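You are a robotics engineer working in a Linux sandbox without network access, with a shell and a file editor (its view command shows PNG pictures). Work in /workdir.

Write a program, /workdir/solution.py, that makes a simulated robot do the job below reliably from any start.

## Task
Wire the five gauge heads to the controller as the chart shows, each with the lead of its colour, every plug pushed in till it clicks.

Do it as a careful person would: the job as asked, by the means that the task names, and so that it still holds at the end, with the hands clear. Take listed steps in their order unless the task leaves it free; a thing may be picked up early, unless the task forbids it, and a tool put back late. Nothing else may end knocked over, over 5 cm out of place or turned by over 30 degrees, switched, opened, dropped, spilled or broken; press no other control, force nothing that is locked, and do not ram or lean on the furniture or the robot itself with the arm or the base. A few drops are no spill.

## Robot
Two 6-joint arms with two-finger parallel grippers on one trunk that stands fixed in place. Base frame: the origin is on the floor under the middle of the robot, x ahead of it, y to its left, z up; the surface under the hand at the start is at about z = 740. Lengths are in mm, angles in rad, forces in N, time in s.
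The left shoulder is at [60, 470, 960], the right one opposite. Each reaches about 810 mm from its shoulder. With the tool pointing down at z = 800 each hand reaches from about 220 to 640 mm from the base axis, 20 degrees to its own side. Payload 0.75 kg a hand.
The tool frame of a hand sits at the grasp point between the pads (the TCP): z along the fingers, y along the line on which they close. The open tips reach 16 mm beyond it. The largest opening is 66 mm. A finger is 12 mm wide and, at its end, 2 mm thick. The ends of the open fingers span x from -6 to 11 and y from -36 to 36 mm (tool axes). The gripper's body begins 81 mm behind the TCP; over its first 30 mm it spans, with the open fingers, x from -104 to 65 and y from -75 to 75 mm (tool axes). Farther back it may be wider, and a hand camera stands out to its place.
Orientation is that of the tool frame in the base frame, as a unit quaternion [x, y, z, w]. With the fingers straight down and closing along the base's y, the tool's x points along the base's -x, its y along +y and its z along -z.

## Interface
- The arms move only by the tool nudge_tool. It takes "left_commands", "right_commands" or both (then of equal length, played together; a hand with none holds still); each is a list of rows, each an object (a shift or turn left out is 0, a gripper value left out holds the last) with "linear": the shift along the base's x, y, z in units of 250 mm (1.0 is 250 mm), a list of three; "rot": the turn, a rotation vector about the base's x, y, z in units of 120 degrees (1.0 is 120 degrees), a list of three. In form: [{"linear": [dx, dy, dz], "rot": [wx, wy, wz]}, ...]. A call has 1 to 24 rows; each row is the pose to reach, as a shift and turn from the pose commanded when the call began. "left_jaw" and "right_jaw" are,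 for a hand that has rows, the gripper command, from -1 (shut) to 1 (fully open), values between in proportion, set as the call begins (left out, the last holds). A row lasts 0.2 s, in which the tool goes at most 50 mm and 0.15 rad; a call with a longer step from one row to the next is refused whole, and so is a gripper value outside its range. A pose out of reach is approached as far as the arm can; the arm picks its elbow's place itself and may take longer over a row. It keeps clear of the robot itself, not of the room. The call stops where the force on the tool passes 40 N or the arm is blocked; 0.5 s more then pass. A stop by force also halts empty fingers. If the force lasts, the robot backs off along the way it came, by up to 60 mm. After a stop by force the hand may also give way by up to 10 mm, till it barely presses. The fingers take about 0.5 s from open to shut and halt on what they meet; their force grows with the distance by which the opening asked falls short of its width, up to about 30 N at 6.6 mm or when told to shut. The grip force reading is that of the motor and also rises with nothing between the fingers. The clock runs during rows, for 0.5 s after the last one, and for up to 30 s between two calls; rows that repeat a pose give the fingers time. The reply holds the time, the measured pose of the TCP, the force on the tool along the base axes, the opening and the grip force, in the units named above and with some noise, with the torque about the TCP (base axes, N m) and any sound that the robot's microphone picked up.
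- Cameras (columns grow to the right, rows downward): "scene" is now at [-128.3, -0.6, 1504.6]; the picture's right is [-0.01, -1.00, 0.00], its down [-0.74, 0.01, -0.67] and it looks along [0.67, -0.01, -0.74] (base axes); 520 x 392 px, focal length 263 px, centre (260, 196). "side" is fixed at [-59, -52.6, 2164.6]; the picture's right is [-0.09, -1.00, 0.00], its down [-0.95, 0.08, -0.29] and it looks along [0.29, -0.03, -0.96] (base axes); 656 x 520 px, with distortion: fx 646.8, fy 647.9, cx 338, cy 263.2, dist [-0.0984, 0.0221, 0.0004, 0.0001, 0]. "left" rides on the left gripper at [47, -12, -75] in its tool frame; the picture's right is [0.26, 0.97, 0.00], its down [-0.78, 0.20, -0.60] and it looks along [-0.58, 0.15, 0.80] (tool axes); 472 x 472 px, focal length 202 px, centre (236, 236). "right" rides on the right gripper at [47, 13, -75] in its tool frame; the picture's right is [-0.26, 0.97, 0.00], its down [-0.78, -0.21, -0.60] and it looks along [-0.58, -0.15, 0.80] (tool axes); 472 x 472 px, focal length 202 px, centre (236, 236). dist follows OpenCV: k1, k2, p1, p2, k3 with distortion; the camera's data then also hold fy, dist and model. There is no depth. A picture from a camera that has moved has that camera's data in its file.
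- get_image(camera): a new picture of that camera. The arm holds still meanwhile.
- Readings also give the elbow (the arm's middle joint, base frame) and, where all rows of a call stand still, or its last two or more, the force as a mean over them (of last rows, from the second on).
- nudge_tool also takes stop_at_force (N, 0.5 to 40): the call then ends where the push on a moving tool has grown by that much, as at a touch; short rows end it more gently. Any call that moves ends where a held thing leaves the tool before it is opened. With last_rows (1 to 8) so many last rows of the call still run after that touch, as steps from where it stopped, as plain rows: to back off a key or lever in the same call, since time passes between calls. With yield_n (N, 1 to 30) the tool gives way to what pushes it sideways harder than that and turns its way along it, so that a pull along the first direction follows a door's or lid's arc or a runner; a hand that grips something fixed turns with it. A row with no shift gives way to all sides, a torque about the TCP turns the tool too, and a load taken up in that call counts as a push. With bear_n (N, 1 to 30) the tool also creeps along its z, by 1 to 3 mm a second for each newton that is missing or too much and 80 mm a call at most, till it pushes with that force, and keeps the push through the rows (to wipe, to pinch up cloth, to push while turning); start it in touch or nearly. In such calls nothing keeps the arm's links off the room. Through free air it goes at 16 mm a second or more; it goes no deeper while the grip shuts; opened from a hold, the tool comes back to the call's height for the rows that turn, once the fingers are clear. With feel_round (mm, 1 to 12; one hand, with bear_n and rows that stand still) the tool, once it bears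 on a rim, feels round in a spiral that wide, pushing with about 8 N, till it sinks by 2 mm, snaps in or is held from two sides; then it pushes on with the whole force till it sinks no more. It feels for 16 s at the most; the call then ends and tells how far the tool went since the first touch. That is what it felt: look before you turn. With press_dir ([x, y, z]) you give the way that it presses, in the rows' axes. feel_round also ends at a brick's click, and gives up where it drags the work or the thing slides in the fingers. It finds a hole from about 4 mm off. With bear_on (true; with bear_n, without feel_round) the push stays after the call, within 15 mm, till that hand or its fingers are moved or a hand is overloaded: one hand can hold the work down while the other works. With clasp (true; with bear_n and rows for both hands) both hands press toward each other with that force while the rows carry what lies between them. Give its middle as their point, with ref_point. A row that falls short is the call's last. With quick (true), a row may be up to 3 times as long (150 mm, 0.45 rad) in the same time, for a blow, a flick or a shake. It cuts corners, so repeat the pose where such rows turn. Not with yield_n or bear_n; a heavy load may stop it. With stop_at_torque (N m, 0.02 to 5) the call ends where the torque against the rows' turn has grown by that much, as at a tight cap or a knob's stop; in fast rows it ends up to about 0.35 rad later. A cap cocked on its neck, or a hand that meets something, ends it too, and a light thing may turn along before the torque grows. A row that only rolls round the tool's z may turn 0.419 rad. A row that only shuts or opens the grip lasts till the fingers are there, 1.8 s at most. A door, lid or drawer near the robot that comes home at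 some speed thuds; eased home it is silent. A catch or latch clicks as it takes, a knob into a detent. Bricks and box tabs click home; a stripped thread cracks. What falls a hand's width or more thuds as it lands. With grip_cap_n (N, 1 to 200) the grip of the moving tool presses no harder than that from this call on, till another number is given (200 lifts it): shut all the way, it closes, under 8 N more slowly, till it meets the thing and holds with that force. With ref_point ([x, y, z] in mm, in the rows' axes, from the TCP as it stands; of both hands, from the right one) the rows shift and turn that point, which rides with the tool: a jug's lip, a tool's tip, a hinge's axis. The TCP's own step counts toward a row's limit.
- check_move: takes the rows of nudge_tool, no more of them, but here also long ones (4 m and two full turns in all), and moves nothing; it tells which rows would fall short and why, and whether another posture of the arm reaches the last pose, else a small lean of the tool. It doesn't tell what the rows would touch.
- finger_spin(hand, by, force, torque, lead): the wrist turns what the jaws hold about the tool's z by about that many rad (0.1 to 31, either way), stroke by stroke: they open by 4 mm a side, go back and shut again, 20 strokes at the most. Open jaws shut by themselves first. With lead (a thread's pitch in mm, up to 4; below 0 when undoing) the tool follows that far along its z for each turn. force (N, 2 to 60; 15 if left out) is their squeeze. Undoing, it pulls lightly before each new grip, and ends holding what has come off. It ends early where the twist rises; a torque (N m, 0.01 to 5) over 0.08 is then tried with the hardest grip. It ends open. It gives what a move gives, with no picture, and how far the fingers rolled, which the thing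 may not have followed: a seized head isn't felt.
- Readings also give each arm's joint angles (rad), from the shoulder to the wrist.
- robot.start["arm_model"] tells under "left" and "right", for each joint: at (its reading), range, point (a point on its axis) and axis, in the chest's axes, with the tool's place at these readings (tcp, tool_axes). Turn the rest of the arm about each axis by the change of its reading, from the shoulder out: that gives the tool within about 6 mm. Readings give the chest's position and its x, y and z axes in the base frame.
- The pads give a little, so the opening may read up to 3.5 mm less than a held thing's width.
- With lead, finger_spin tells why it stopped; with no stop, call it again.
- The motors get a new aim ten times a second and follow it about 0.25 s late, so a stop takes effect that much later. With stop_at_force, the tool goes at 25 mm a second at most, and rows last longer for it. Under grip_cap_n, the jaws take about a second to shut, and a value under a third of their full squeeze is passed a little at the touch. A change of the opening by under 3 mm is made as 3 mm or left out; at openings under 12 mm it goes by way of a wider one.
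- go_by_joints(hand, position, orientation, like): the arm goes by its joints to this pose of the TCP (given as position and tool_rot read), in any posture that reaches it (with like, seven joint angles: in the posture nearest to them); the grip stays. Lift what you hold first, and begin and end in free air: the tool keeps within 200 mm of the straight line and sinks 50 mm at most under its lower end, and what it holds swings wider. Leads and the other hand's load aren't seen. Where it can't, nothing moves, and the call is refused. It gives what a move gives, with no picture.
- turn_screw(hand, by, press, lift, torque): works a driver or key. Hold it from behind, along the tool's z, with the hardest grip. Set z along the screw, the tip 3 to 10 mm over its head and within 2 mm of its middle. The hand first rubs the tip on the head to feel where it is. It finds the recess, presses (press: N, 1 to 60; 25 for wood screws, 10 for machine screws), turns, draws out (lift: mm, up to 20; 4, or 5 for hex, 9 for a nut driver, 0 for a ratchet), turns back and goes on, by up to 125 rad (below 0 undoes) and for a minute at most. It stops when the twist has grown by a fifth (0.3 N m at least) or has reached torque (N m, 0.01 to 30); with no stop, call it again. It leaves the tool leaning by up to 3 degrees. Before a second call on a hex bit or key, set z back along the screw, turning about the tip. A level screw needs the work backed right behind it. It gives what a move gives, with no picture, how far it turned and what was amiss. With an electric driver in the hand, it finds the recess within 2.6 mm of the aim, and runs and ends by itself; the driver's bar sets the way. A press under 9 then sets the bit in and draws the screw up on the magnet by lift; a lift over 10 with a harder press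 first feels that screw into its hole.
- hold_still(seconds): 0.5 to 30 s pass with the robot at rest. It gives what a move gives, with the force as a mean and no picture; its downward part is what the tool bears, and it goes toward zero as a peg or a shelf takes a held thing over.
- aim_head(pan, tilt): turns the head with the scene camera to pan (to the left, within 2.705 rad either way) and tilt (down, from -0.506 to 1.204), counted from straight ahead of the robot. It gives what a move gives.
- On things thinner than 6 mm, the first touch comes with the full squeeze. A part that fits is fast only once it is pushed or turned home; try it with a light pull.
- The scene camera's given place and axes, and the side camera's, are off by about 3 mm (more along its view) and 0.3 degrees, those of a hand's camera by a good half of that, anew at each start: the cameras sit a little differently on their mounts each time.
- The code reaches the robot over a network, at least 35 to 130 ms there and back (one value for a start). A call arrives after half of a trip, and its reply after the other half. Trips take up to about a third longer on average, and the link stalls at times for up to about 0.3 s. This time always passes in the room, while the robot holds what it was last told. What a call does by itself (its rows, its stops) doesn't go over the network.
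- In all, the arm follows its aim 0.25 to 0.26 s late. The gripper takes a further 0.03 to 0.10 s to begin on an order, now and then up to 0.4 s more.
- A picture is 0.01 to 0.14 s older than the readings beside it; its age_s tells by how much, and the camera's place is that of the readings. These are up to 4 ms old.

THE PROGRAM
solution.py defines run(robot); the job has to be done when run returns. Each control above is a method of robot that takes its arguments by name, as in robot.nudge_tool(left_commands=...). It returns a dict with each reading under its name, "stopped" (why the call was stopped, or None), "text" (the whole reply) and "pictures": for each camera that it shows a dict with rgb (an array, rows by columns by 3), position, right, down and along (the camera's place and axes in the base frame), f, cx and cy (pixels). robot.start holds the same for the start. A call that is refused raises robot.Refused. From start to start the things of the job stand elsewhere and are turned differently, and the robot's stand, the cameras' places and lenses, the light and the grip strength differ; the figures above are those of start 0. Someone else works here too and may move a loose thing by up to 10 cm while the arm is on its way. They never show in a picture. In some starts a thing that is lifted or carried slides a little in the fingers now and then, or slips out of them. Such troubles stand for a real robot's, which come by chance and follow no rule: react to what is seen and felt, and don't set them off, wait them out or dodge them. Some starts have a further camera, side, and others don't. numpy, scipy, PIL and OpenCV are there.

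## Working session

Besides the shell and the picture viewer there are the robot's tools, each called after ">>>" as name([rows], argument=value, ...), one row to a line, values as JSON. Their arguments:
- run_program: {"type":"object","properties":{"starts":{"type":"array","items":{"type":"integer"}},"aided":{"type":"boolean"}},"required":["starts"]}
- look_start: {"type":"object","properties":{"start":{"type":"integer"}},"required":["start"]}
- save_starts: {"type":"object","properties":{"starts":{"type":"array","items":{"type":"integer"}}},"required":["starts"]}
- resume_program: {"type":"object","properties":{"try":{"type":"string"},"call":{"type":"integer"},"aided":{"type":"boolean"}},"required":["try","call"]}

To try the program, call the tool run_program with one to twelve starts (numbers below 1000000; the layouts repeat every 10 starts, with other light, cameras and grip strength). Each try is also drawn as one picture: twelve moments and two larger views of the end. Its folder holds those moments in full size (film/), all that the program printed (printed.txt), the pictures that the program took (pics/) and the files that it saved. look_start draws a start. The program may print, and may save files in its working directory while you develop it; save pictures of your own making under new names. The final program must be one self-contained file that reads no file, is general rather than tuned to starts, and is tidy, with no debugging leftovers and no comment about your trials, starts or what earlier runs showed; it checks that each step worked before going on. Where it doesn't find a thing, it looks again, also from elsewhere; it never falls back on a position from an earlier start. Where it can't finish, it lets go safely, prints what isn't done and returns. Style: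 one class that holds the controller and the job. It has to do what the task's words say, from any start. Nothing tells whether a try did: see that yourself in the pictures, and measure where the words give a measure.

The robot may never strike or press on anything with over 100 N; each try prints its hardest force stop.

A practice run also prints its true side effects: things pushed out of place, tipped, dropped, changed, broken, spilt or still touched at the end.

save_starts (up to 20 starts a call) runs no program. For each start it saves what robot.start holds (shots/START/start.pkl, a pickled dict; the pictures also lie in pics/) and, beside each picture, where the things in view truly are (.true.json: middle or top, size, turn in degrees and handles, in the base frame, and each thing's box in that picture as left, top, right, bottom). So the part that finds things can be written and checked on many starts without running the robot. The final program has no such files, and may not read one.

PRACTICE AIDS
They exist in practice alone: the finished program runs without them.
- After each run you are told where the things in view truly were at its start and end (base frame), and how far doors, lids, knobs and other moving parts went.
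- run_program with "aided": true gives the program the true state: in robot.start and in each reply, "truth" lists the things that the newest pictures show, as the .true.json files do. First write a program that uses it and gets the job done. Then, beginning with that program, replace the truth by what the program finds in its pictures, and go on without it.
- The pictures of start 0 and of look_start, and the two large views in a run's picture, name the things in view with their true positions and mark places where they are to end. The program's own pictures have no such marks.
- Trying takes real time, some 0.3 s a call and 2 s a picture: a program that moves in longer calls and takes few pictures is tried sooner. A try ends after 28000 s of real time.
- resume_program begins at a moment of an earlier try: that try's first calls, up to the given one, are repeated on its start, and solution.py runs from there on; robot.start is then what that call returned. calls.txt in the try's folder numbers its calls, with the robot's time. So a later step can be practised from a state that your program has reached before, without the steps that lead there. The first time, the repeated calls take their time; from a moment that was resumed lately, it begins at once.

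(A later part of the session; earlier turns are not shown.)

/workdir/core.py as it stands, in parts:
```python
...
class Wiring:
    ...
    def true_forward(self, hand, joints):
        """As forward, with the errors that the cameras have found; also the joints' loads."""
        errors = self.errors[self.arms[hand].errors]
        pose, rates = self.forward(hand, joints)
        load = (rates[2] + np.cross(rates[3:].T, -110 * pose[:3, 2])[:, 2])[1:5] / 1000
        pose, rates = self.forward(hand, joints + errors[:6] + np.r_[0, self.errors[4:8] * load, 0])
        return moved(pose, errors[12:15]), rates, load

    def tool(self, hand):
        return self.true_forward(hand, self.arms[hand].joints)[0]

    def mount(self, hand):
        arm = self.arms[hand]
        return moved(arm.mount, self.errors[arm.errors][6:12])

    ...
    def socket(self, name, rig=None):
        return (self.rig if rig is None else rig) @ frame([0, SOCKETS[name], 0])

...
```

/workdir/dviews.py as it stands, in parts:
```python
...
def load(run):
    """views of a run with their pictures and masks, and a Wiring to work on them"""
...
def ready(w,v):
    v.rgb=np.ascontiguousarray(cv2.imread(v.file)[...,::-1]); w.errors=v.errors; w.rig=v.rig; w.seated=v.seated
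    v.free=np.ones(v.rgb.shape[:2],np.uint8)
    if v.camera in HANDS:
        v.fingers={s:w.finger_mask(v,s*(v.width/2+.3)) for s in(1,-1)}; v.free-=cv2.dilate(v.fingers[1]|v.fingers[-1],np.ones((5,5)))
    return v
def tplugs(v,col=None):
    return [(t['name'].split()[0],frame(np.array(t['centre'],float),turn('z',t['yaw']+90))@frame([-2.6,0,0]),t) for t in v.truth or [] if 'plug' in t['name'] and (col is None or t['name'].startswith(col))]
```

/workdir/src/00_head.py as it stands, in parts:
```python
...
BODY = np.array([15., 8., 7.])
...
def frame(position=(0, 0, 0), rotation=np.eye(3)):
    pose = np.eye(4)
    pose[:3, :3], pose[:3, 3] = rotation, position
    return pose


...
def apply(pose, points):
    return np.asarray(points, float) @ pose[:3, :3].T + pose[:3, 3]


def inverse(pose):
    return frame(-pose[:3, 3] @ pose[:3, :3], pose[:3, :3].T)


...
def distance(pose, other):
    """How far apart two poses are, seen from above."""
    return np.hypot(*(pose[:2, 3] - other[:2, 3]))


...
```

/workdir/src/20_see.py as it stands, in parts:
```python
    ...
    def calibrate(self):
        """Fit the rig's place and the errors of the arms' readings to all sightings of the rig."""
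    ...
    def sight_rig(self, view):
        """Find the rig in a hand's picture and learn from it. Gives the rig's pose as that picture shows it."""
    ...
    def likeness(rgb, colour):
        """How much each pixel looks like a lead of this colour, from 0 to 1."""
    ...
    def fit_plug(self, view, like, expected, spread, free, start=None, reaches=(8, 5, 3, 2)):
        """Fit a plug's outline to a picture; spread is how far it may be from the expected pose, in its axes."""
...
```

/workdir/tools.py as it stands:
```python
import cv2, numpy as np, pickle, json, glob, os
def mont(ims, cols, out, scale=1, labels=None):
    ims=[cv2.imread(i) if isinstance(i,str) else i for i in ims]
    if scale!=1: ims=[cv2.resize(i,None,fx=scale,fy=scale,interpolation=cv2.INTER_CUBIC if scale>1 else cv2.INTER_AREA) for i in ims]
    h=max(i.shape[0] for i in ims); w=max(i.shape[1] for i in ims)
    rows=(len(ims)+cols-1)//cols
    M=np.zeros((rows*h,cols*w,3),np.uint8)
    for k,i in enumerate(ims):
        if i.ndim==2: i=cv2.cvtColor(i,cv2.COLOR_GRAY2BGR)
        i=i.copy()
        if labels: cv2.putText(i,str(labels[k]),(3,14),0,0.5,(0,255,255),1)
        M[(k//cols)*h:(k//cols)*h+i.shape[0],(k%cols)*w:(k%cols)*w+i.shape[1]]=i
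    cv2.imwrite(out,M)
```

View /workdir/tmp/a.png

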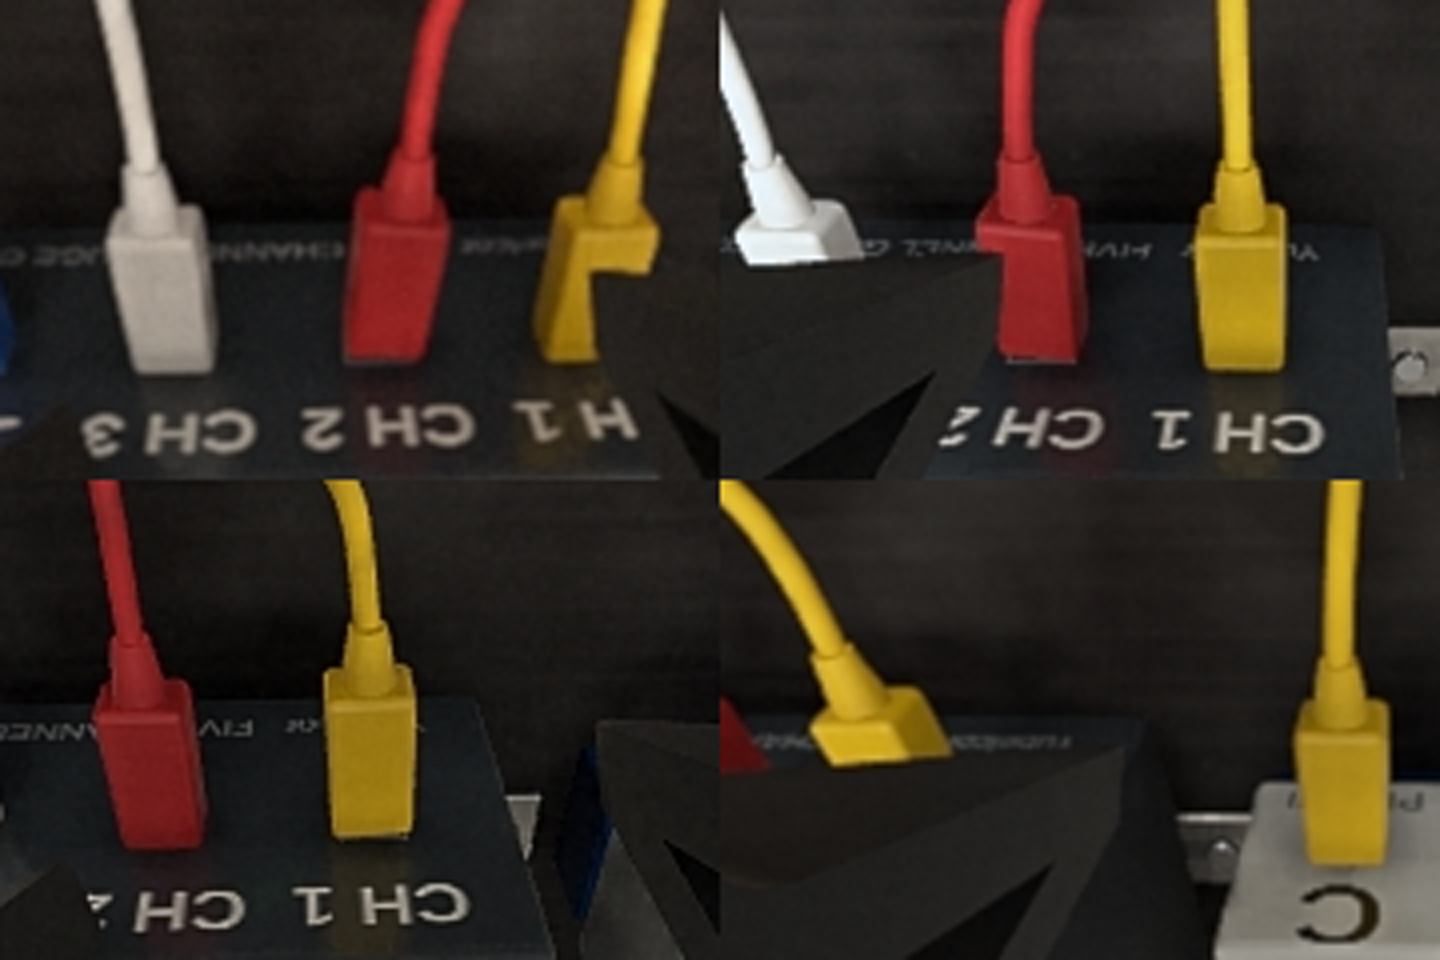

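```bash
cd /workdir && python - <<'EOF'
import glob,json,re,numpy as np
from pathlib import Path
for r in ('128','120'):
    L=[l.split() for l in open(f'runs/017_start{r}/calls.txt')]
    P={int(Path(f).name.split('_')[0]):f for f in glob.glob(f'runs/017_start{r}/pics/*.json')}
    out='';prev=None
    for l in L:
        n=int(l[0]); k=l[3]
        c={'go_by_joints':'j','nudge_tool':'n','hold_still':'','get_image':'I','aim_head':'h'}[k]
        if c=='I':
            f=P.get(n); p=json.load(open(f))['position'] if f else None
            out+=f" \n{n} t{l[1]} {Path(f).stem.split('_')[1] if f else ''} {p} "
        else: out+=c
    print(r); print('\n'.join(x for x in out.split('\n') if 'jjj' in x or r=='128' and 300<int(x.split()[0] if x[0].isdigit() else 0)<420))
EOF
```

```text
128
172 t249.0  None njjjjjjjjjjjjjjjjjjnnnn 
220 t302.3  None njjjjjjjjjjjjjjjjjjjjjjnnn 
295 t390.8  None njjjjjjjjjjjjjjjjjjnnn 
319 t413.5  None nn 
323 t420.9  None nnnnnnn 
332 t430.3  None nn 
336 t436.5  None n 
339 t438.7  None njjjjjjjjjjjjjjjjjjnnnn 
364 t462.8  None n 
367 t468.5  None nn 
371 t478.0  None nnnnnnn 
380 t489.4  None nn 
384 t495.8  None n 
387 t498.1  None njjjjjjjjjjjjjjjjjjnnn 
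411 t522.3  None nn 
415 t530.5  None nnnnn 
429 t546.9  None njjjjjjjjjjjjjjjjjjnnnn 
476 t601.6  None njjjjjjjjjjjjjjjjjjjjjnnnn 
524 t654.8  None njjjjjjjjjjjjjjjjjjjnnn 
570 t708.6  None njjjjjjjjjjjjjjjjjnnnn 
616 t761.4 right [380.0, -287.5, 882.3] njjjjjjjjjjjjjjjjjjjjnnn 
120
193 t290.9  None njjjjjjjjjjjjjjjjjjjjjnnnn 
270 t392.5  None njjjjjjjjjjjjjjjjjjjjnnn 
313 t443.4  None njjjjjjjjjjjjjjjjjjjnnn 
359 t497.1  None njjjjjjjjjjjjjjjjjjnnnn 
401 t544.0  None njjjjjjjjjjjjjjjjjjnnnn 
450 t604.0  None njjjjjjjjjjjjjjjjjjjnnnn 
495 t657.3 right [391.4, -342.1, 865.6] njjjjjjjjjjjjjjjjjjnnn 
539 t709.6 right [374.6, -106.2, 865.9] njjjjjjjjjjjjjjjjjjjjjjjjnnnn 
590 t766.0  None njjjjjjjjjjjjjjjjjjnnn 
671 t851.4  None njjjjjjjjjjjjjjjjnn 
695 t874.6  None njjjjjjjjjjjjjjjjjjjjjjjjjnjnnn 
```

```bash
cd /workdir && cat > cl.py <<'EOF'
import glob,json,sys,numpy as np
from pathlib import Path
r=sys.argv[1]; a,b=(int(x) for x in sys.argv[2:4])
L=[l.split() for l in open(f'runs/{r}/calls.txt')]
P=sorted([f for f in glob.glob(f'runs/{r}/pics/*.json') if not Path(f).name.startswith('000') and 'true' not in f],key=lambda f:int(Path(f).name.split('_')[0]))
out='';k=0
for l in L:
    n=int(l[0]); c={'go_by_joints':'j','nudge_tool':'n','hold_still':'','get_image':'I','aim_head':'h'}[l[3]]
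    if c=='I':
        f=P[k]; k+=1
        if a<=n<=b: out+=f" \n{n} t{l[1]} {Path(f).stem} {json.load(open(f))['position']} "
    elif a<=n<=b: out+=c
print(out)
EOF
python cl.py 017_start128 150 300; python cl.py 017_start120 170 420; sed -n 221,246p runs/017_start128/calls.txt | tr '\n' ';'
```

```text
 
151 t221.5 179_left [404.6, 401.2, 1006.3] n 
154 t225.0 182_right [345.9, -405.9, 1065.0] nn 
158 t234.1 187_left [447.5, 135.0, 844.3] nnnnn 
165 t241.5 194_left [442.1, 137.7, 877.5] nn 
169 t246.8 199_left [369.2, 243.1, 878.9] n 
172 t249.0 202_left [381.7, 241.1, 862.0] njjjjjjjjjjjjjjjjjjnnnn 
197 t272.9 229_right [402.2, -118.0, 1008.0] n 
200 t275.7 232_right [348.7, -110.4, 1070.2] nn 
204 t284.1 236_right [381.1, -155.8, 836.9] nnnnnn 
212 t293.0 245_right [382.7, -148.2, 880.2] nnn 
217 t300.0 250_right [361.7, -6.3, 871.3] n 
220 t302.3 253_right [372.1, -6.2, 852.3] njjjjjjjjjjjjjjjjjjjjjjnnn 
248 t327.5 283_right [406.2, -115.6, 1012.6] nn 
252 t333.0 287_left [406.8, 402.4, 1007.2] nn 
256 t340.1 292_left [414.4, 66.6, 835.3] nnnnnnnnnnn 
269 t358.2 306_right [403.3, -116.2, 1008.3] nn 
273 t363.4 310_left [404.3, 401.8, 989.4] nn 
277 t370.8 314_left [419.3, 70.1, 828.7] nnnnnnn 
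286 t380.2 324_left [406.8, 73.6, 857.9] nnn 
291 t387.2 329_left [359.3, 16.5, 867.3] nn 
295 t390.8 333_left [368.2, 16.3, 846.7] njjjj
 
170 t258.2 199_left [343.5, 109.8, 1066.6] nn 
174 t264.2 204_right [402.0, -406.2, 1012.3] nn 
178 t273.6 208_left [353.0, 13.7, 830.0] nnnnnn 
186 t282.5 217_left [350.5, 11.3, 865.5] nn 
190 t288.3 221_left [363.5, 43.8, 868.9] n 
193 t290.9 224_left [372.1, 43.9, 845.9] njjjjjjjjjjjjjjjjjjjjjnnnn 
221 t318.5 254_right [402.0, -404.7, 1010.3] nn 
225 t325.9 259_right [495.0, -496.2, 844.6] nnnnnnnn 
235 t340.2 269_right [403.2, -402.7, 1013.4] nn 
239 t347.7 274_right [524.2, -499.2, 842.9] nnnnnn 
247 t360.2 282_right [402.6, -401.6, 1012.2] n 
250 t364.6 286_right [406.0, -122.2, 1010.3] n 
253 t370.1 289_right [364.8, -593.9, 1062.7] nn 
257 t377.4 293_right [403.5, -180.2, 849.1] nnnn 
263 t384.5 300_right [409.1, -179.6, 886.5] nn 
267 t390.1 304_right [380.4, -186.4, 879.4] n 
270 t392.5 307_right [386.5, -187.5, 858.9] njjjjjjjjjjjjjjjjjjjjnnn 
296 t419.1 334_right [366.4, -594.4, 1067.0] nn 
300 t427.5 339_right [317.5, -566.7, 848.4] nnnn 
306 t434.3 345_right [318.9, -563.7, 886.7] nn 
310 t441.0 349_right [377.7, -272.1, 878.7] n 
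313 t443.4 352_right [383.6, -272.9, 857.7] njjjjjjjjjjjjjjjjjjjnnn 
338 t466.8 378_right [402.7, -402.2, 1009.7] n 
341 t471.4 381_left [344.1, 109.9, 1069.3] nn 
345 t480.5 386_left [329.1, 134.9, 843.6] nnnnn 
352 t488.6 393_left [333.6, 133.3, 886.2] nn 
356 t494.6 397_left [371.3, 185.4, 877.4] n 
359 t497.1 400_left [377.0, 187.4, 852.8] njjjjjjjjjjjjjjjjjjnnnn 
384 t521.6 426_right [401.8, -405.6, 1010.0] nn 
388 t529.2 430_right [393.5, -196.4, 840.3] nnnn 
394 t536.2 437_right [394.7, -196.9, 876.2] nn 
398 t541.5 441_right [374.7, -63.7, 868.8] n 
401 t544.0 444_right [380.6, -61.2, 849.8] njjjjjjjjjjjjjjjjjj
221 303.5 s nudge_tool;222 304.3 s go_by_joints;223 305.1 s go_by_joints;224 305.9 s go_by_joints;225 306.7 s go_by_joints;226 307.5 s go_by_joints;227 308.3 s go_by_joints;228 309.0 s go_by_joints;229 309.8 s go_by_joints;230 310.6 s go_by_joints;231 311.4 s go_by_joints;232 312.2 s go_by_joints;233 313.0 s go_by_joints;234 313.7 s go_by_joints;235 314.5 s go_by_joints;236 315.3 s go_by_joints;237 316.1 s go_by_joints;238 317.3 s go_by_joints;239 318.1 s go_by_joints;240 318.9 s go_by_joints;241 319.7 s go_by_joints;242 320.5 s go_by_joints;243 321.4 s go_by_joints;244 323.0 s nudge_tool;245 324.6 s nudge_tool;246 326.4 s nudge_tool;
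```

```bash
cd /workdir && python cl.py 017_start120 600 770; python - <<'EOF'
import cv2,glob,numpy as np
ims=[cv2.imread(f'runs/017_start128/pics/{n}.png') for n in ('253_right','283_right','292_left','306_right','314_left','333_left')]
cv2.imwrite('tmp/a.png',cv2.resize(np.vstack([np.hstack(ims[:3]),np.hstack(ims[3:])]),None,None,1.4,1.4,cv2.INTER_CUBIC))
EOF
```

```text
jjjjjjjjjjnnn 
614 t789.4 664_right [414.9, -370.0, 935.8] n 
617 t791.8 667_right [414.3, -300.5, 935.3] n 
620 t794.3 670_right [417.8, -214.5, 934.6] n 
623 t796.7 673_right [417.3, -171.1, 933.8] n 
626 t799.0 676_right [416.2, -131.0, 933.6] n 
629 t801.4 679_right [416.3, -88.6, 933.1] n 
632 t803.8 682_right [417.7, -46.1, 934.3] n 
635 t806.0 685_right [406.5, -71.4, 931.8] nn 
639 t813.0 690_left [411.4, 79.7, 928.7] n 
642 t815.5 693_left [414.2, 150.4, 925.7] n 
645 t817.8 696_left [413.6, 219.0, 932.5] nn 
649 t822.5 700_right [405.4, -402.6, 1013.0] nn 
653 t830.7 704_right [424.5, -228.8, 841.9] nnnnnnn 
662 t841.2 713_right [406.3, -234.6, 874.1] nn 
666 t846.7 717_right [366.3, -27.7, 872.9] nnn 
671 t851.4 722_right [374.7, -26.5, 855.1] njjjjjjjjjjjjjjjjnn 
692 t871.8 744_right [365.6, -28.4, 875.2] n 
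695 t874.6 747_right [375.8, -26.4, 859.9] njjjjjjjjjjjjjjjjjjjjjjjjjnjnnn 
728 t906.4 781_right [419.7, -47.6, 935.4] n 
731 t910.1 784_right [413.4, -368.2, 938.9] n 
734 t912.5 787_right [415.7, -298.4, 936.5] n 
737 t915.1 790_right [416.1, -211.7, 935.2] n 
740 t917.4 793_right [417.3, -171.3, 935.8] n 
743 t919.8 796_right [417.9, -129.5, 934.3] n 
746 t922.2 799_right [418.5, -87.0, 934.8] n 
749 t924.5 802_right [417.4, -45.9, 933.4] nn 
753 t931.8 806_left [412.6, 75.8, 926.1] n 
756 t934.2 809_left [411.9, 146.5, 923.1] n 
759 t936.5 812_left [411.6, 217.5, 931.9] nn
```

View /workdir/tmp/a.png

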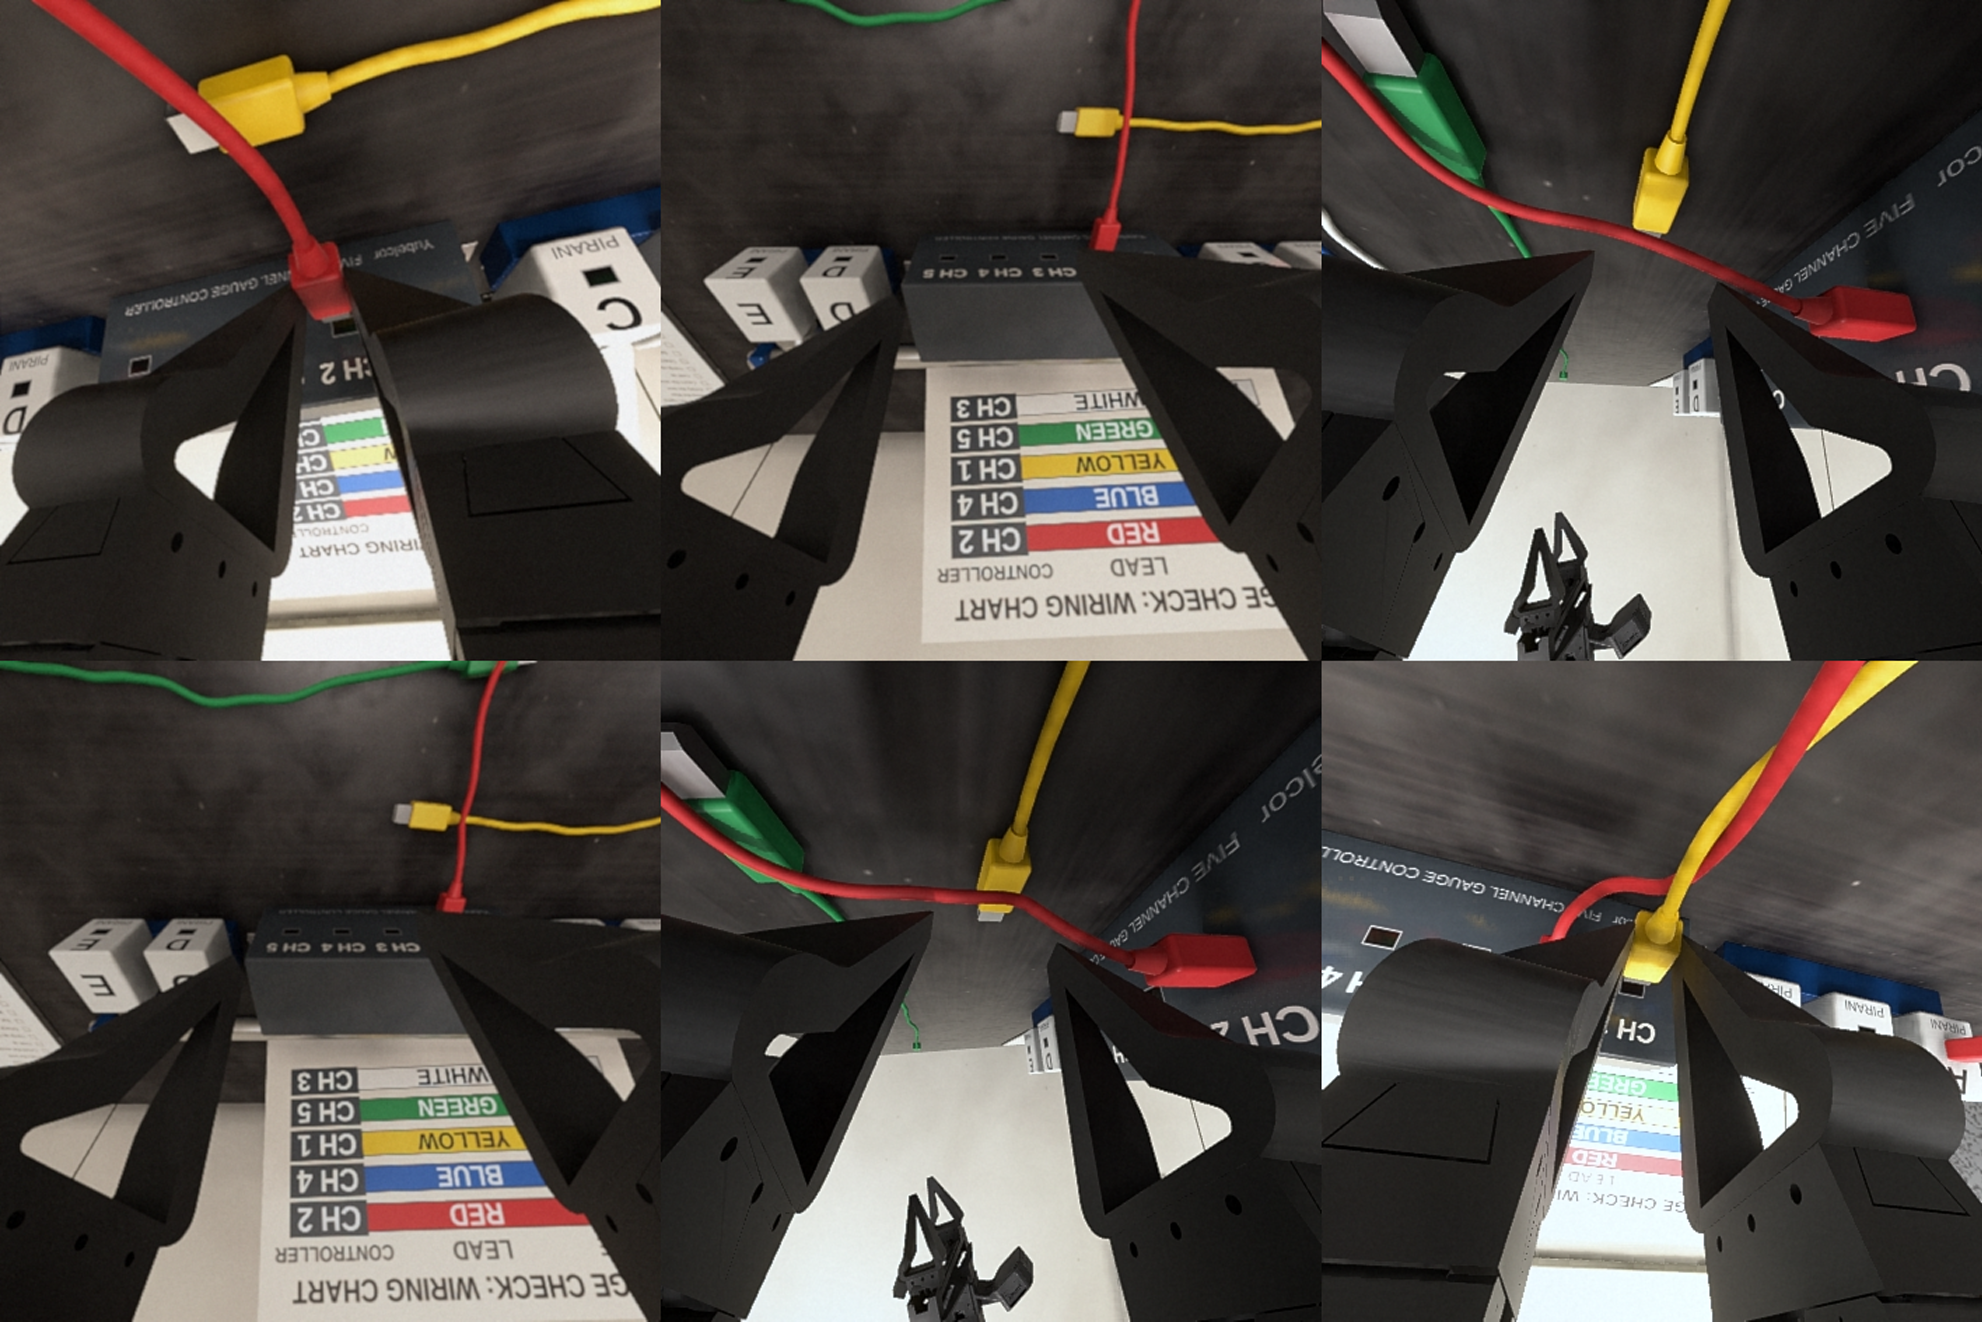

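```bash
cd /workdir && sed -n 671,728p runs/017_start120/calls.txt | awk '{printf "%s %s %s; ",$1,$2,substr($4,1,1)}'; python - <<'EOF'
import cv2,glob,numpy as np
ims=[cv2.imread(f'runs/017_start120/pics/{n}.png') for n in ('704_right','713_right','722_right','744_right','747_right','781_right')]
cv2.imwrite('tmp/a.png',cv2.resize(np.vstack([np.hstack(ims[:3]),np.hstack(ims[3:])]),None,None,1.4,1.4,cv2.INTER_CUBIC))
EOF
cat dviews.py; cat e10.py
```

```text
671 851.4 g; 672 853.8 n; 673 854.6 g; 674 855.5 g; 675 856.4 g; 676 857.2 g; 677 858.0 g; 678 858.9 g; 679 859.8 g; 680 860.6 g; 681 861.5 g; 682 862.3 g; 683 863.2 g; 684 864.0 g; 685 864.9 g; 686 865.8 g; 687 866.6 g; 688 867.5 g; 689 869.4 n; 690 870.6 n; 691 871.7 h; 692 871.8 g; 693 873.4 n; 694 874.5 h; 695 874.6 g; 696 876.0 n; 697 876.9 g; 698 877.7 g; 699 878.6 g; 700 879.4 g; 701 880.2 g; 702 881.1 g; 703 882.0 g; 704 882.8 g; 705 883.7 g; 706 884.5 g; 707 885.4 g; 708 886.2 g; 709 887.1 g; 710 888.0 g; 711 888.9 g; 712 889.7 g; 713 890.5 g; 714 891.6 g; 715 892.5 g; 716 893.4 g; 717 894.2 g; 718 895.4 g; 719 896.3 g; 720 897.6 g; 721 898.4 g; 722 899.8 n; 723 900.7 g; 724 901.8 n; 725 903.4 n; 726 905.1 n; 727 906.2 h; 728 906.4 g; from tools import *
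from core import *
import core
def load(run):
    """views of a run with their pictures and masks, and a Wiring to work on them"""
    D=pickle.load(open(f'runs/{run}/dump.pkl','rb'))
    class R: pass
    r=R(); r.start=pickle.load(open('shots/0/start.pkl','rb')); w=Wiring(r); w.arms=D['arms']; w.errors=D['errors']; w.rig=D['rig']
    FS=[f for f in sorted(glob.glob(f'runs/{run}/pics/*.png'),key=lambda f:int(os.path.basename(f).split('_')[0])) if '/000_' not in f]
    FS=FS[-len(D['views']):] if len(FS)>=len(D['views']) else FS
    for v,f in zip(D['views'],FS): v.file=f; v.run=run
    return w,[v for v in D['views'] if hasattr(v,'file')]
def ready(w,v):
    v.rgb=np.ascontiguousarray(cv2.imread(v.file)[...,::-1]); w.errors=v.errors; w.rig=v.rig; w.seated=v.seated
    v.free=np.ones(v.rgb.shape[:2],np.uint8)
    if v.camera in HANDS:
        v.fingers={s:w.finger_mask(v,s*(v.width/2+.3)) for s in(1,-1)}; v.free-=cv2.dilate(v.fingers[1]|v.fingers[-1],np.ones((5,5)))
    return v
def tplugs(v,col=None):
    return [(t['name'].split()[0],frame(np.array(t['centre'],float),turn('z',t['yaw']+90))@frame([-2.6,0,0]),t) for t in v.truth or [] if 'plug' in t['name'] and (col is None or t['name'].startswith(col))]
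CASES={307:('014_start117',{'CH5':'green','D':'green'},['yellow']),506:('014_start118',{'CH1':'yellow','C':'yellow','CH5':'green'},['green'])}
def run(robot):
    name,seated,cols=CASES[int(robot.start['clock'])]
    D=pickle.load(open(f'/workdir/runs/{name}/dump.pkl','rb'))
    fake=SimpleNamespace(start=pickle.load(open('/workdir/shots/0/start.pkl','rb')))
    w=Dev(fake); w.trace=[]; w.robot=robot; w.reply=robot.start
    w.arms=D['arms']; w.errors=D['errors']; w.errors_prior[:4]=w.errors[:4]; w.sightings=D['sightings']; w.calibrate(); w.seated=seated
    w.chart={'red': ('A', 'CH2'), 'blue': ('B', 'CH4'), 'yellow': ('C', 'CH1'), 'green': ('D', 'CH5'), 'white': ('E', 'CH3')}
    w.wait()
    try:
        for h in HANDS: w.recover(h); w.park(h)
        for h in HANDS:
            for p in LOOKOUTS[1::-1]: w.look_over(h,p)
        for c in cols: w.wire(c)
        for h in HANDS: w.let_go(h)
    except Exception: w.say(traceback.format_exc()); print('ERR')
    w.say('END',w.seated); print(w.seated); w.save()
```

View /workdir/tmp/a.png

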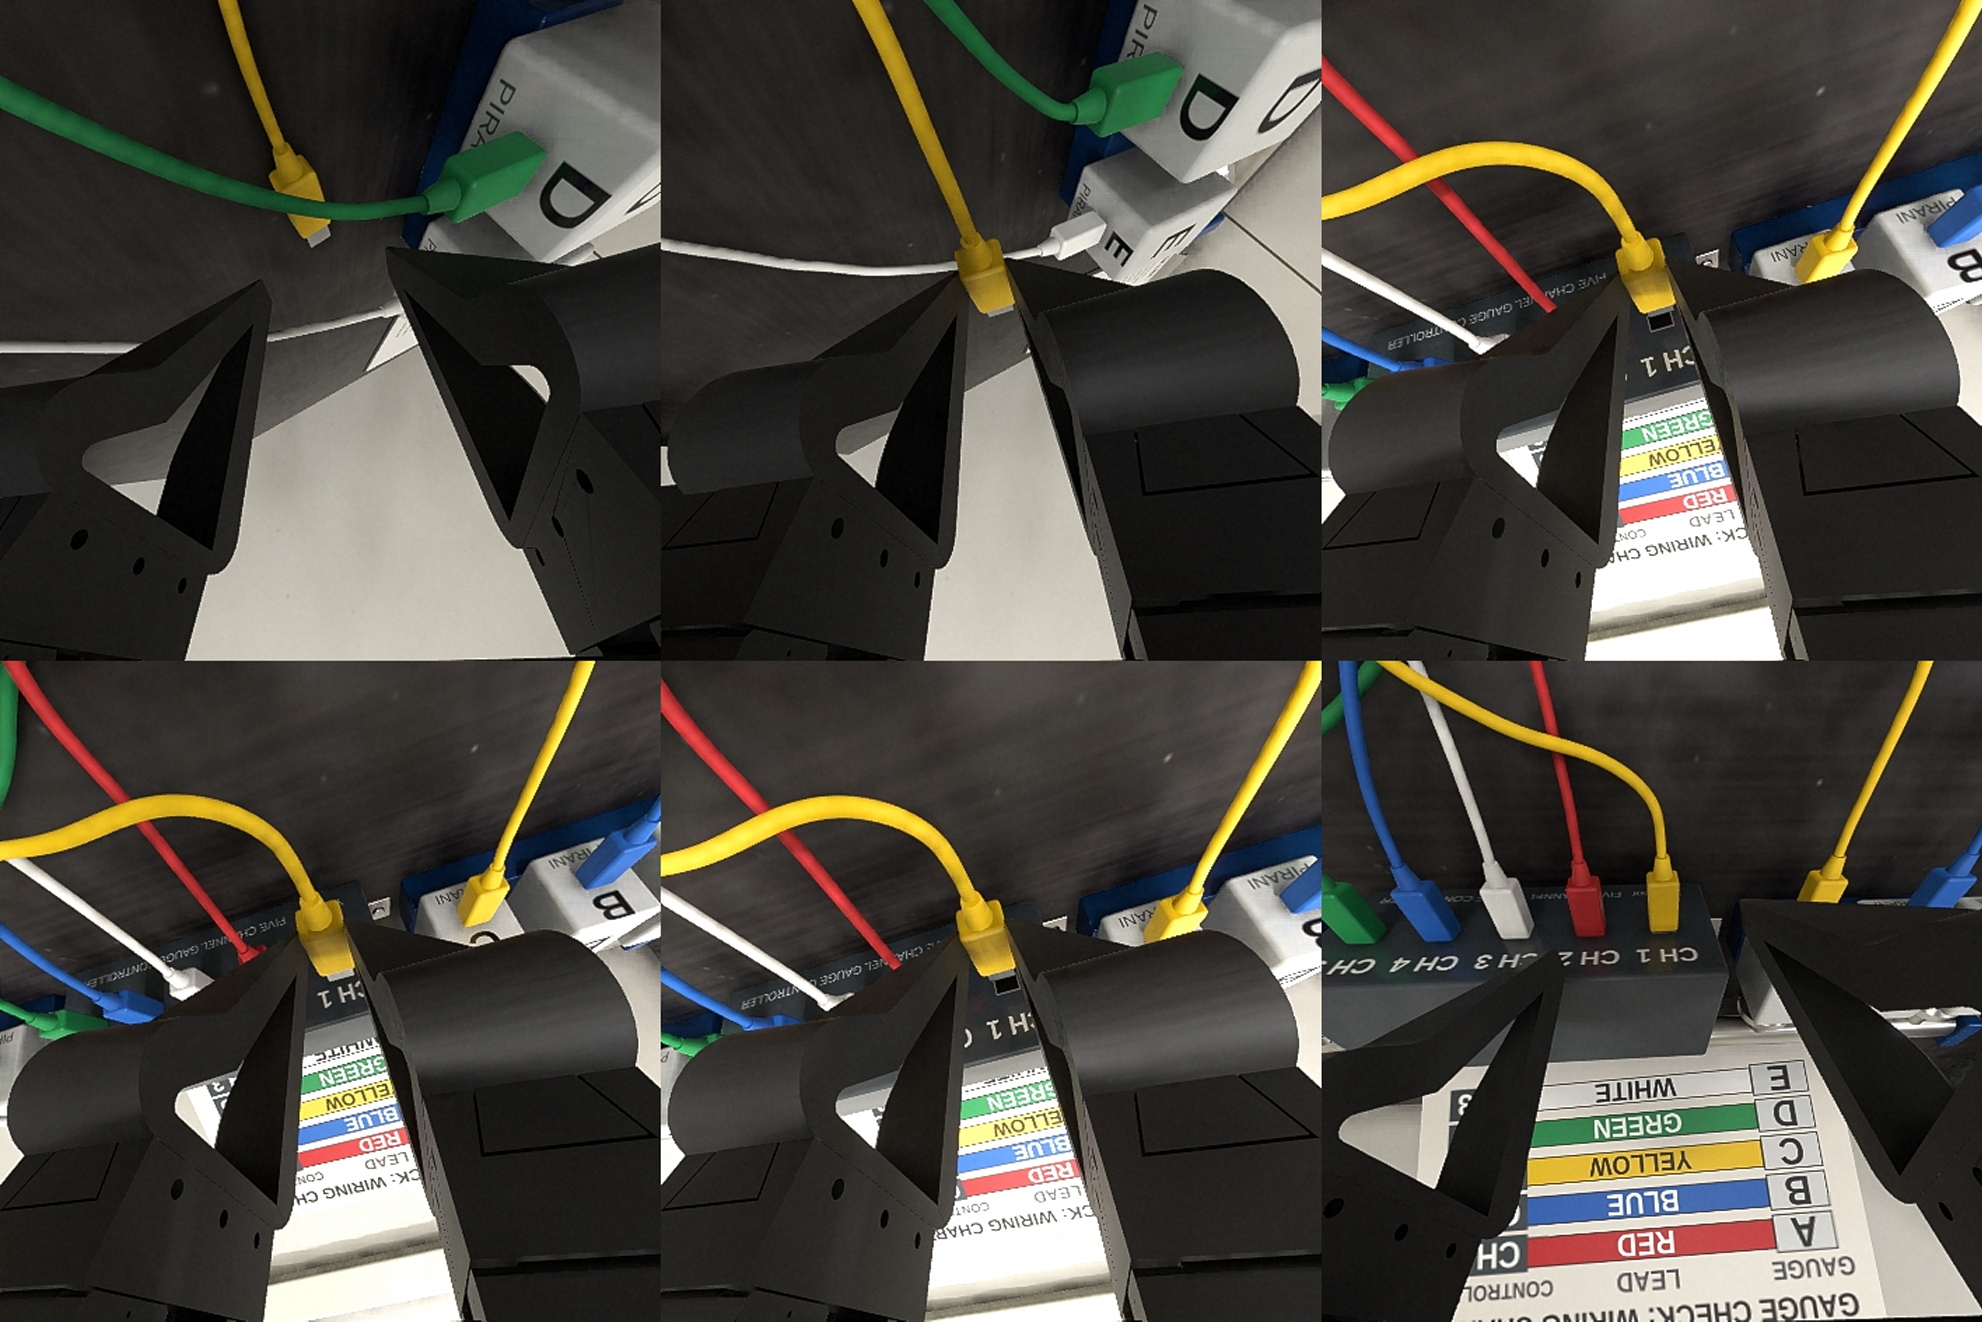

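```bash
cd /workdir
cat > t40.py <<'EOF'
import sys,copy
from dviews import *
np.set_printoptions(precision=2,suppress=True,linewidth=200)
def measure(w,v,rig,spread):
    seat=w.socket(v.name,rig)@frame([-BODY[0],0,0]); like=w.likeness(v.rgb,v.colour); fits=[]
    for out in (0,5,10):
        f=w.fit_plug(v,like,seat@frame([-out,0,0]),spread,v.free,reaches=(4,3,2))
        if f is not None: fits.append(f)
    f=max(fits,key=lambda f:f.quality); return apply(inverse(seat)@f.pose,[15,0,0])-[15,0,0],f.quality,f.shown
R=[]
for r in sys.argv[1:]:
    w,V=load(r); D=pickle.load(open(f'runs/{r}/dump.pkl','rb'))
    for v in V:
        if getattr(v,'kind','')!='inspect': continue
        ready(w,v); w.sightings=list(D['sightings']); w.errors_prior[:4]=w.errors[:4]; w.calibrate()
        v.tool=w.true_forward(v.camera,v.joints)[0]; v.pose=v.tool@w.mount(v.camera)
        a=measure(w,v,None,[5,1.5,1,.02,.05,.03])
        rig=w.sight_rig(v)
        b=measure(w,v,rig,[5,1.5,1,.02,.05,.03]); c=measure(w,v,rig,[5,1.,.25,.02,.02,.04])
        T=min(tplugs(v,v.colour),key=lambda t:distance(t[1],w.socket(v.name)))
        R.append((a[0][0],b[0][0],c[0][0],rig is not None,c[1],c[2]))
        if rig is None or abs(c[0][0])>.5: print(r[-3:],v.name,v.colour,rig is not None,a[0],b[0],c[0],'q%.2f s%.2f'%c[1:],T[2]['centre'])
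R=np.array(R); print(len(R),R.mean(0),R.std(0),R.min(0),R.max(0))
EOF
python t40.py 014_start11{0,1,2,3,4,5,6,7,8,9}; grep -h -A3 "INSPECT.* [3-9]\.[0-9] q" runs/01[2-6]*/log.txt | cut -c1-200 | head -20
```

```text
110 E white False [-0.34 -0.1   0.31] [-0.34 -0.1   0.31] [-0.18 -0.09  0.12] q0.95 s1.00 [502.0, -350.0, 795.0]
110 D green False [-0.8  -0.29  1.16] [-0.8  -0.29  1.16] [-0.17 -0.18  0.22] q0.92 s1.00 [502.0, -280.0, 795.0]
110 C yellow False [-0.28  0.59  0.02] [-0.28  0.59  0.02] [-0.11  0.57 -0.06] q1.00 s1.00 [503.0, 60.0, 795.0]
110 B blue False [-0.5   0.7   1.34] [-0.5   0.7   1.34] [0.06 0.56 0.59] q0.94 s1.00 [502.0, 130.0, 795.0]
110 A red False [-1.24  0.23  0.71] [-1.24  0.23  0.71] [-0.48  0.12 -0.11] q0.96 s1.00 [502.0, 200.0, 795.0]
111 E white False [-1.51 -0.17 -0.85] [-1.51 -0.17 -0.85] [-0.72 -0.33  0.11] q0.94 s1.00 [502.0, -300.0, 795.0]
111 D green False [-1.08 -0.27  0.59] [-1.08 -0.27  0.59] [-0.79 -0.22  0.21] q0.95 s1.00 [502.0, -230.0, 795.0]
111 C yellow False [-1.05  0.66 -0.31] [-1.05  0.66 -0.31] [-0.82  0.64 -0.41] q0.94 s1.00 [502.0, 110.0, 795.0]
111 A red False [-1.38  0.59  0.14] [-1.38  0.59  0.14] [-0.93  0.52 -0.31] q0.96 s1.00 [503.0, 250.0, 795.0]
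112 E white False [-0.65  0.72  0.96] [-0.65  0.72  0.96] [-0.39  0.73  0.51] q0.99 s1.00 [502.0, -300.0, 795.0]
112 D green False [-0.93  0.61  0.92] [-0.93  0.61  0.92] [-0.31  0.67  0.11] q0.88 s1.00 [502.0, -230.0, 795.0]
112 C yellow False [-1.36 -0.2   0.67] [-1.36 -0.2   0.67] [-0.64 -0.29 -0.06] q1.00 s1.00 [502.0, 110.0, 795.0]
112 B blue False [-0.95 -0.37  1.33] [-0.95 -0.37  1.33] [-0.11 -0.51  0.36] q0.91 s1.00 [502.0, 180.0, 795.0]
112 A red False [-0.87 -0.81  0.76] [-0.87 -0.81  0.76] [-0.1  -0.96 -0.17] q0.97 s1.00 [502.0, 250.0, 795.0]
113 E white False [-0.84  0.58 -0.57] [-0.84  0.58 -0.57] [-0.11  0.53 -0.07] q1.00 s1.00 [502.0, -400.0, 795.0]
113 D green False [-0.52 -0.03  0.69] [-0.52 -0.03  0.69] [-0.16  0.01  0.2 ] q0.99 s1.00 [502.0, -330.0, 795.0]
113 B blue False [-0.65 -0.29  1.31] [-0.65 -0.29  1.31] [ 0.03 -0.4   0.43] q0.92 s1.00 [503.0, 80.0, 795.0]
113 A red False [-0.27 -0.62  0.82] [-0.27 -0.62  0.82] [ 0.36 -0.67 -0.01] q0.91 s1.00 [502.0, 150.0, 795.0]
114 E white False [-1.01  0.26  0.55] [-1.01  0.26  0.55] [-0.6   0.37  0.07] q0.95 s1.00 [503.0, -300.0, 795.0]
114 C yellow False [-0.56  0.09 -0.24] [-0.56  0.09 -0.24] [-0.17  0.12 -0.42] q0.93 s1.00 [503.0, 110.0, 795.0]
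114 B blue False [-0.53 -0.44  1.35] [-0.53 -0.44  1.35] [ 0.19 -0.58  0.36] q0.91 s1.00 [502.0, 180.0, 795.0]
114 A red False [-0.63 -0.11  0.47] [-0.63 -0.11  0.47] [ 0.15 -0.07  0.45] q0.95 s1.00 [502.0, 250.0, 795.0]
115 E white False [-1.6  -1.17  1.21] [-1.6  -1.17  1.21] [-1.   -1.11  0.33] q0.97 s1.00 [502.0, -300.0, 795.0]
115 D green False [-1.04 -0.94  1.18] [-1.04 -0.94  1.18] [-0.5  -0.77  0.08] q0.69 s1.00 [502.0, -230.0, 795.0]
115 C yellow False [-1.41  0.04  0.16] [-1.41  0.04  0.16] [-0.75 -0.05 -0.2 ] q0.99 s1.00 [503.0, 110.0, 795.0]
115 A red False [-0.69 -0.02  0.41] [-0.69 -0.02  0.41] [-0.24 -0.1  -0.13] q0.96 s1.00 [503.0, 250.0, 795.0]
116 E white False [-0.78  0.6   0.83] [-0.78  0.6   0.83] [-0.29  0.71  0.23] q0.91 s1.00 [502.0, -250.0, 795.0]
116 D green False [-1.08  0.59  1.34] [-1.08  0.59  1.34] [-0.34  0.76  0.43] q0.94 s1.00 [502.0, -180.0, 795.0]
116 A red False [-0.08 -0.61  0.09] [-0.08 -0.61  0.09] [ 0.36 -0.65 -0.32] q0.98 s1.00 [502.0, 300.0, 795.0]
117 E white False [-1.17 -0.61 -0.48] [-1.17 -0.61 -0.48] [-0.39 -0.63  0.05] q1.00 s1.00 [502.0, -350.0, 795.0]
117 D green False [-0.94 -0.62  1.01] [-0.94 -0.62  1.01] [-0.35 -0.54  0.27] q0.99 s1.00 [502.0, -280.0, 795.0]
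[2305 t3158 r6006] INSPECT white CH3 4.7 q1.00 [(array([496.4, -57.7, 795. ]), -6.0, 90, [788.0, 802.0])]
[2308 t3163 r6012] grip right 0 -> 15.1 at [487.1 -61.2 805.9] F [-11.5, -15.0, 4.3]
[2318 t3171 r6028] STOP stopped (right hand): the force on the tool passed its limit at 40 N (the readings are fro [array([378., 412., 982.]), array([491., -61., 806.])]
[2322 t3175 r6035] STOP stopped (right hand): the force on the tool passed its limit at 40 N (the readings are fro [array([378., 412., 982.]), array([491., -61., 807.])]
--
[2334 t3187 r6052] INSPECT red CH2 4.0 q0.99 [(array([497.4, -16.8, 795. ]), -4.0, 91, [787.0, 802.0])]
[2340 t3196 r6063] grip right 0 -> 15.3 at [488.7 -18.7 807.5] F [-12.5, -19.8, 4.4]
[2349 t3203 r6076] STOP stopped (right hand): the force on the tool passed its limit at 40 N (the readings are fro [array([378., 412., 982.]), array([492., -19., 808.])]
[2352 t3206 r6080] STOP stopped (right hand): the force on the tool passed its limit at 40 N (the readings are fro [array([378., 412., 982.]), array([492., -19., 808.])]
--
[657 t763 r1653] INSPECT blue B 5.9 q0.92 [(array([494.4,  81. , 796. ]), -1.0, 89, [788.0, 803.0])]
[662 t770 r1664] grip left 0 -> 14.9 at [489.9  77.9 808.7] F [-13.4, 15.3, 5.8]
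[672 t778 r1684] CLICKED [0. 0.] | 5.5 5.5 5.5 5.7 6.3 6.5 8.6 11.1! 11.3 10.9
[673 t780 r1686] grip left 27 -> 26.9 at [495.4  77.5 808.8] F [-7.5, 8.5, -0.9]Traceback (most recent call last):
  File "/workdir/t40.py", line 17, in <module>
    a=measure(w,v,None,[5,1.5,1,.02,.05,.03])
  File "/workdir/t40.py", line 9, in measure
    f=max(fits,key=lambda f:f.quality); return apply(inverse(seat)@f.pose,[15,0,0])-[15,0,0],f.quality,f.shown
ValueError: max() iterable argument is empty
```

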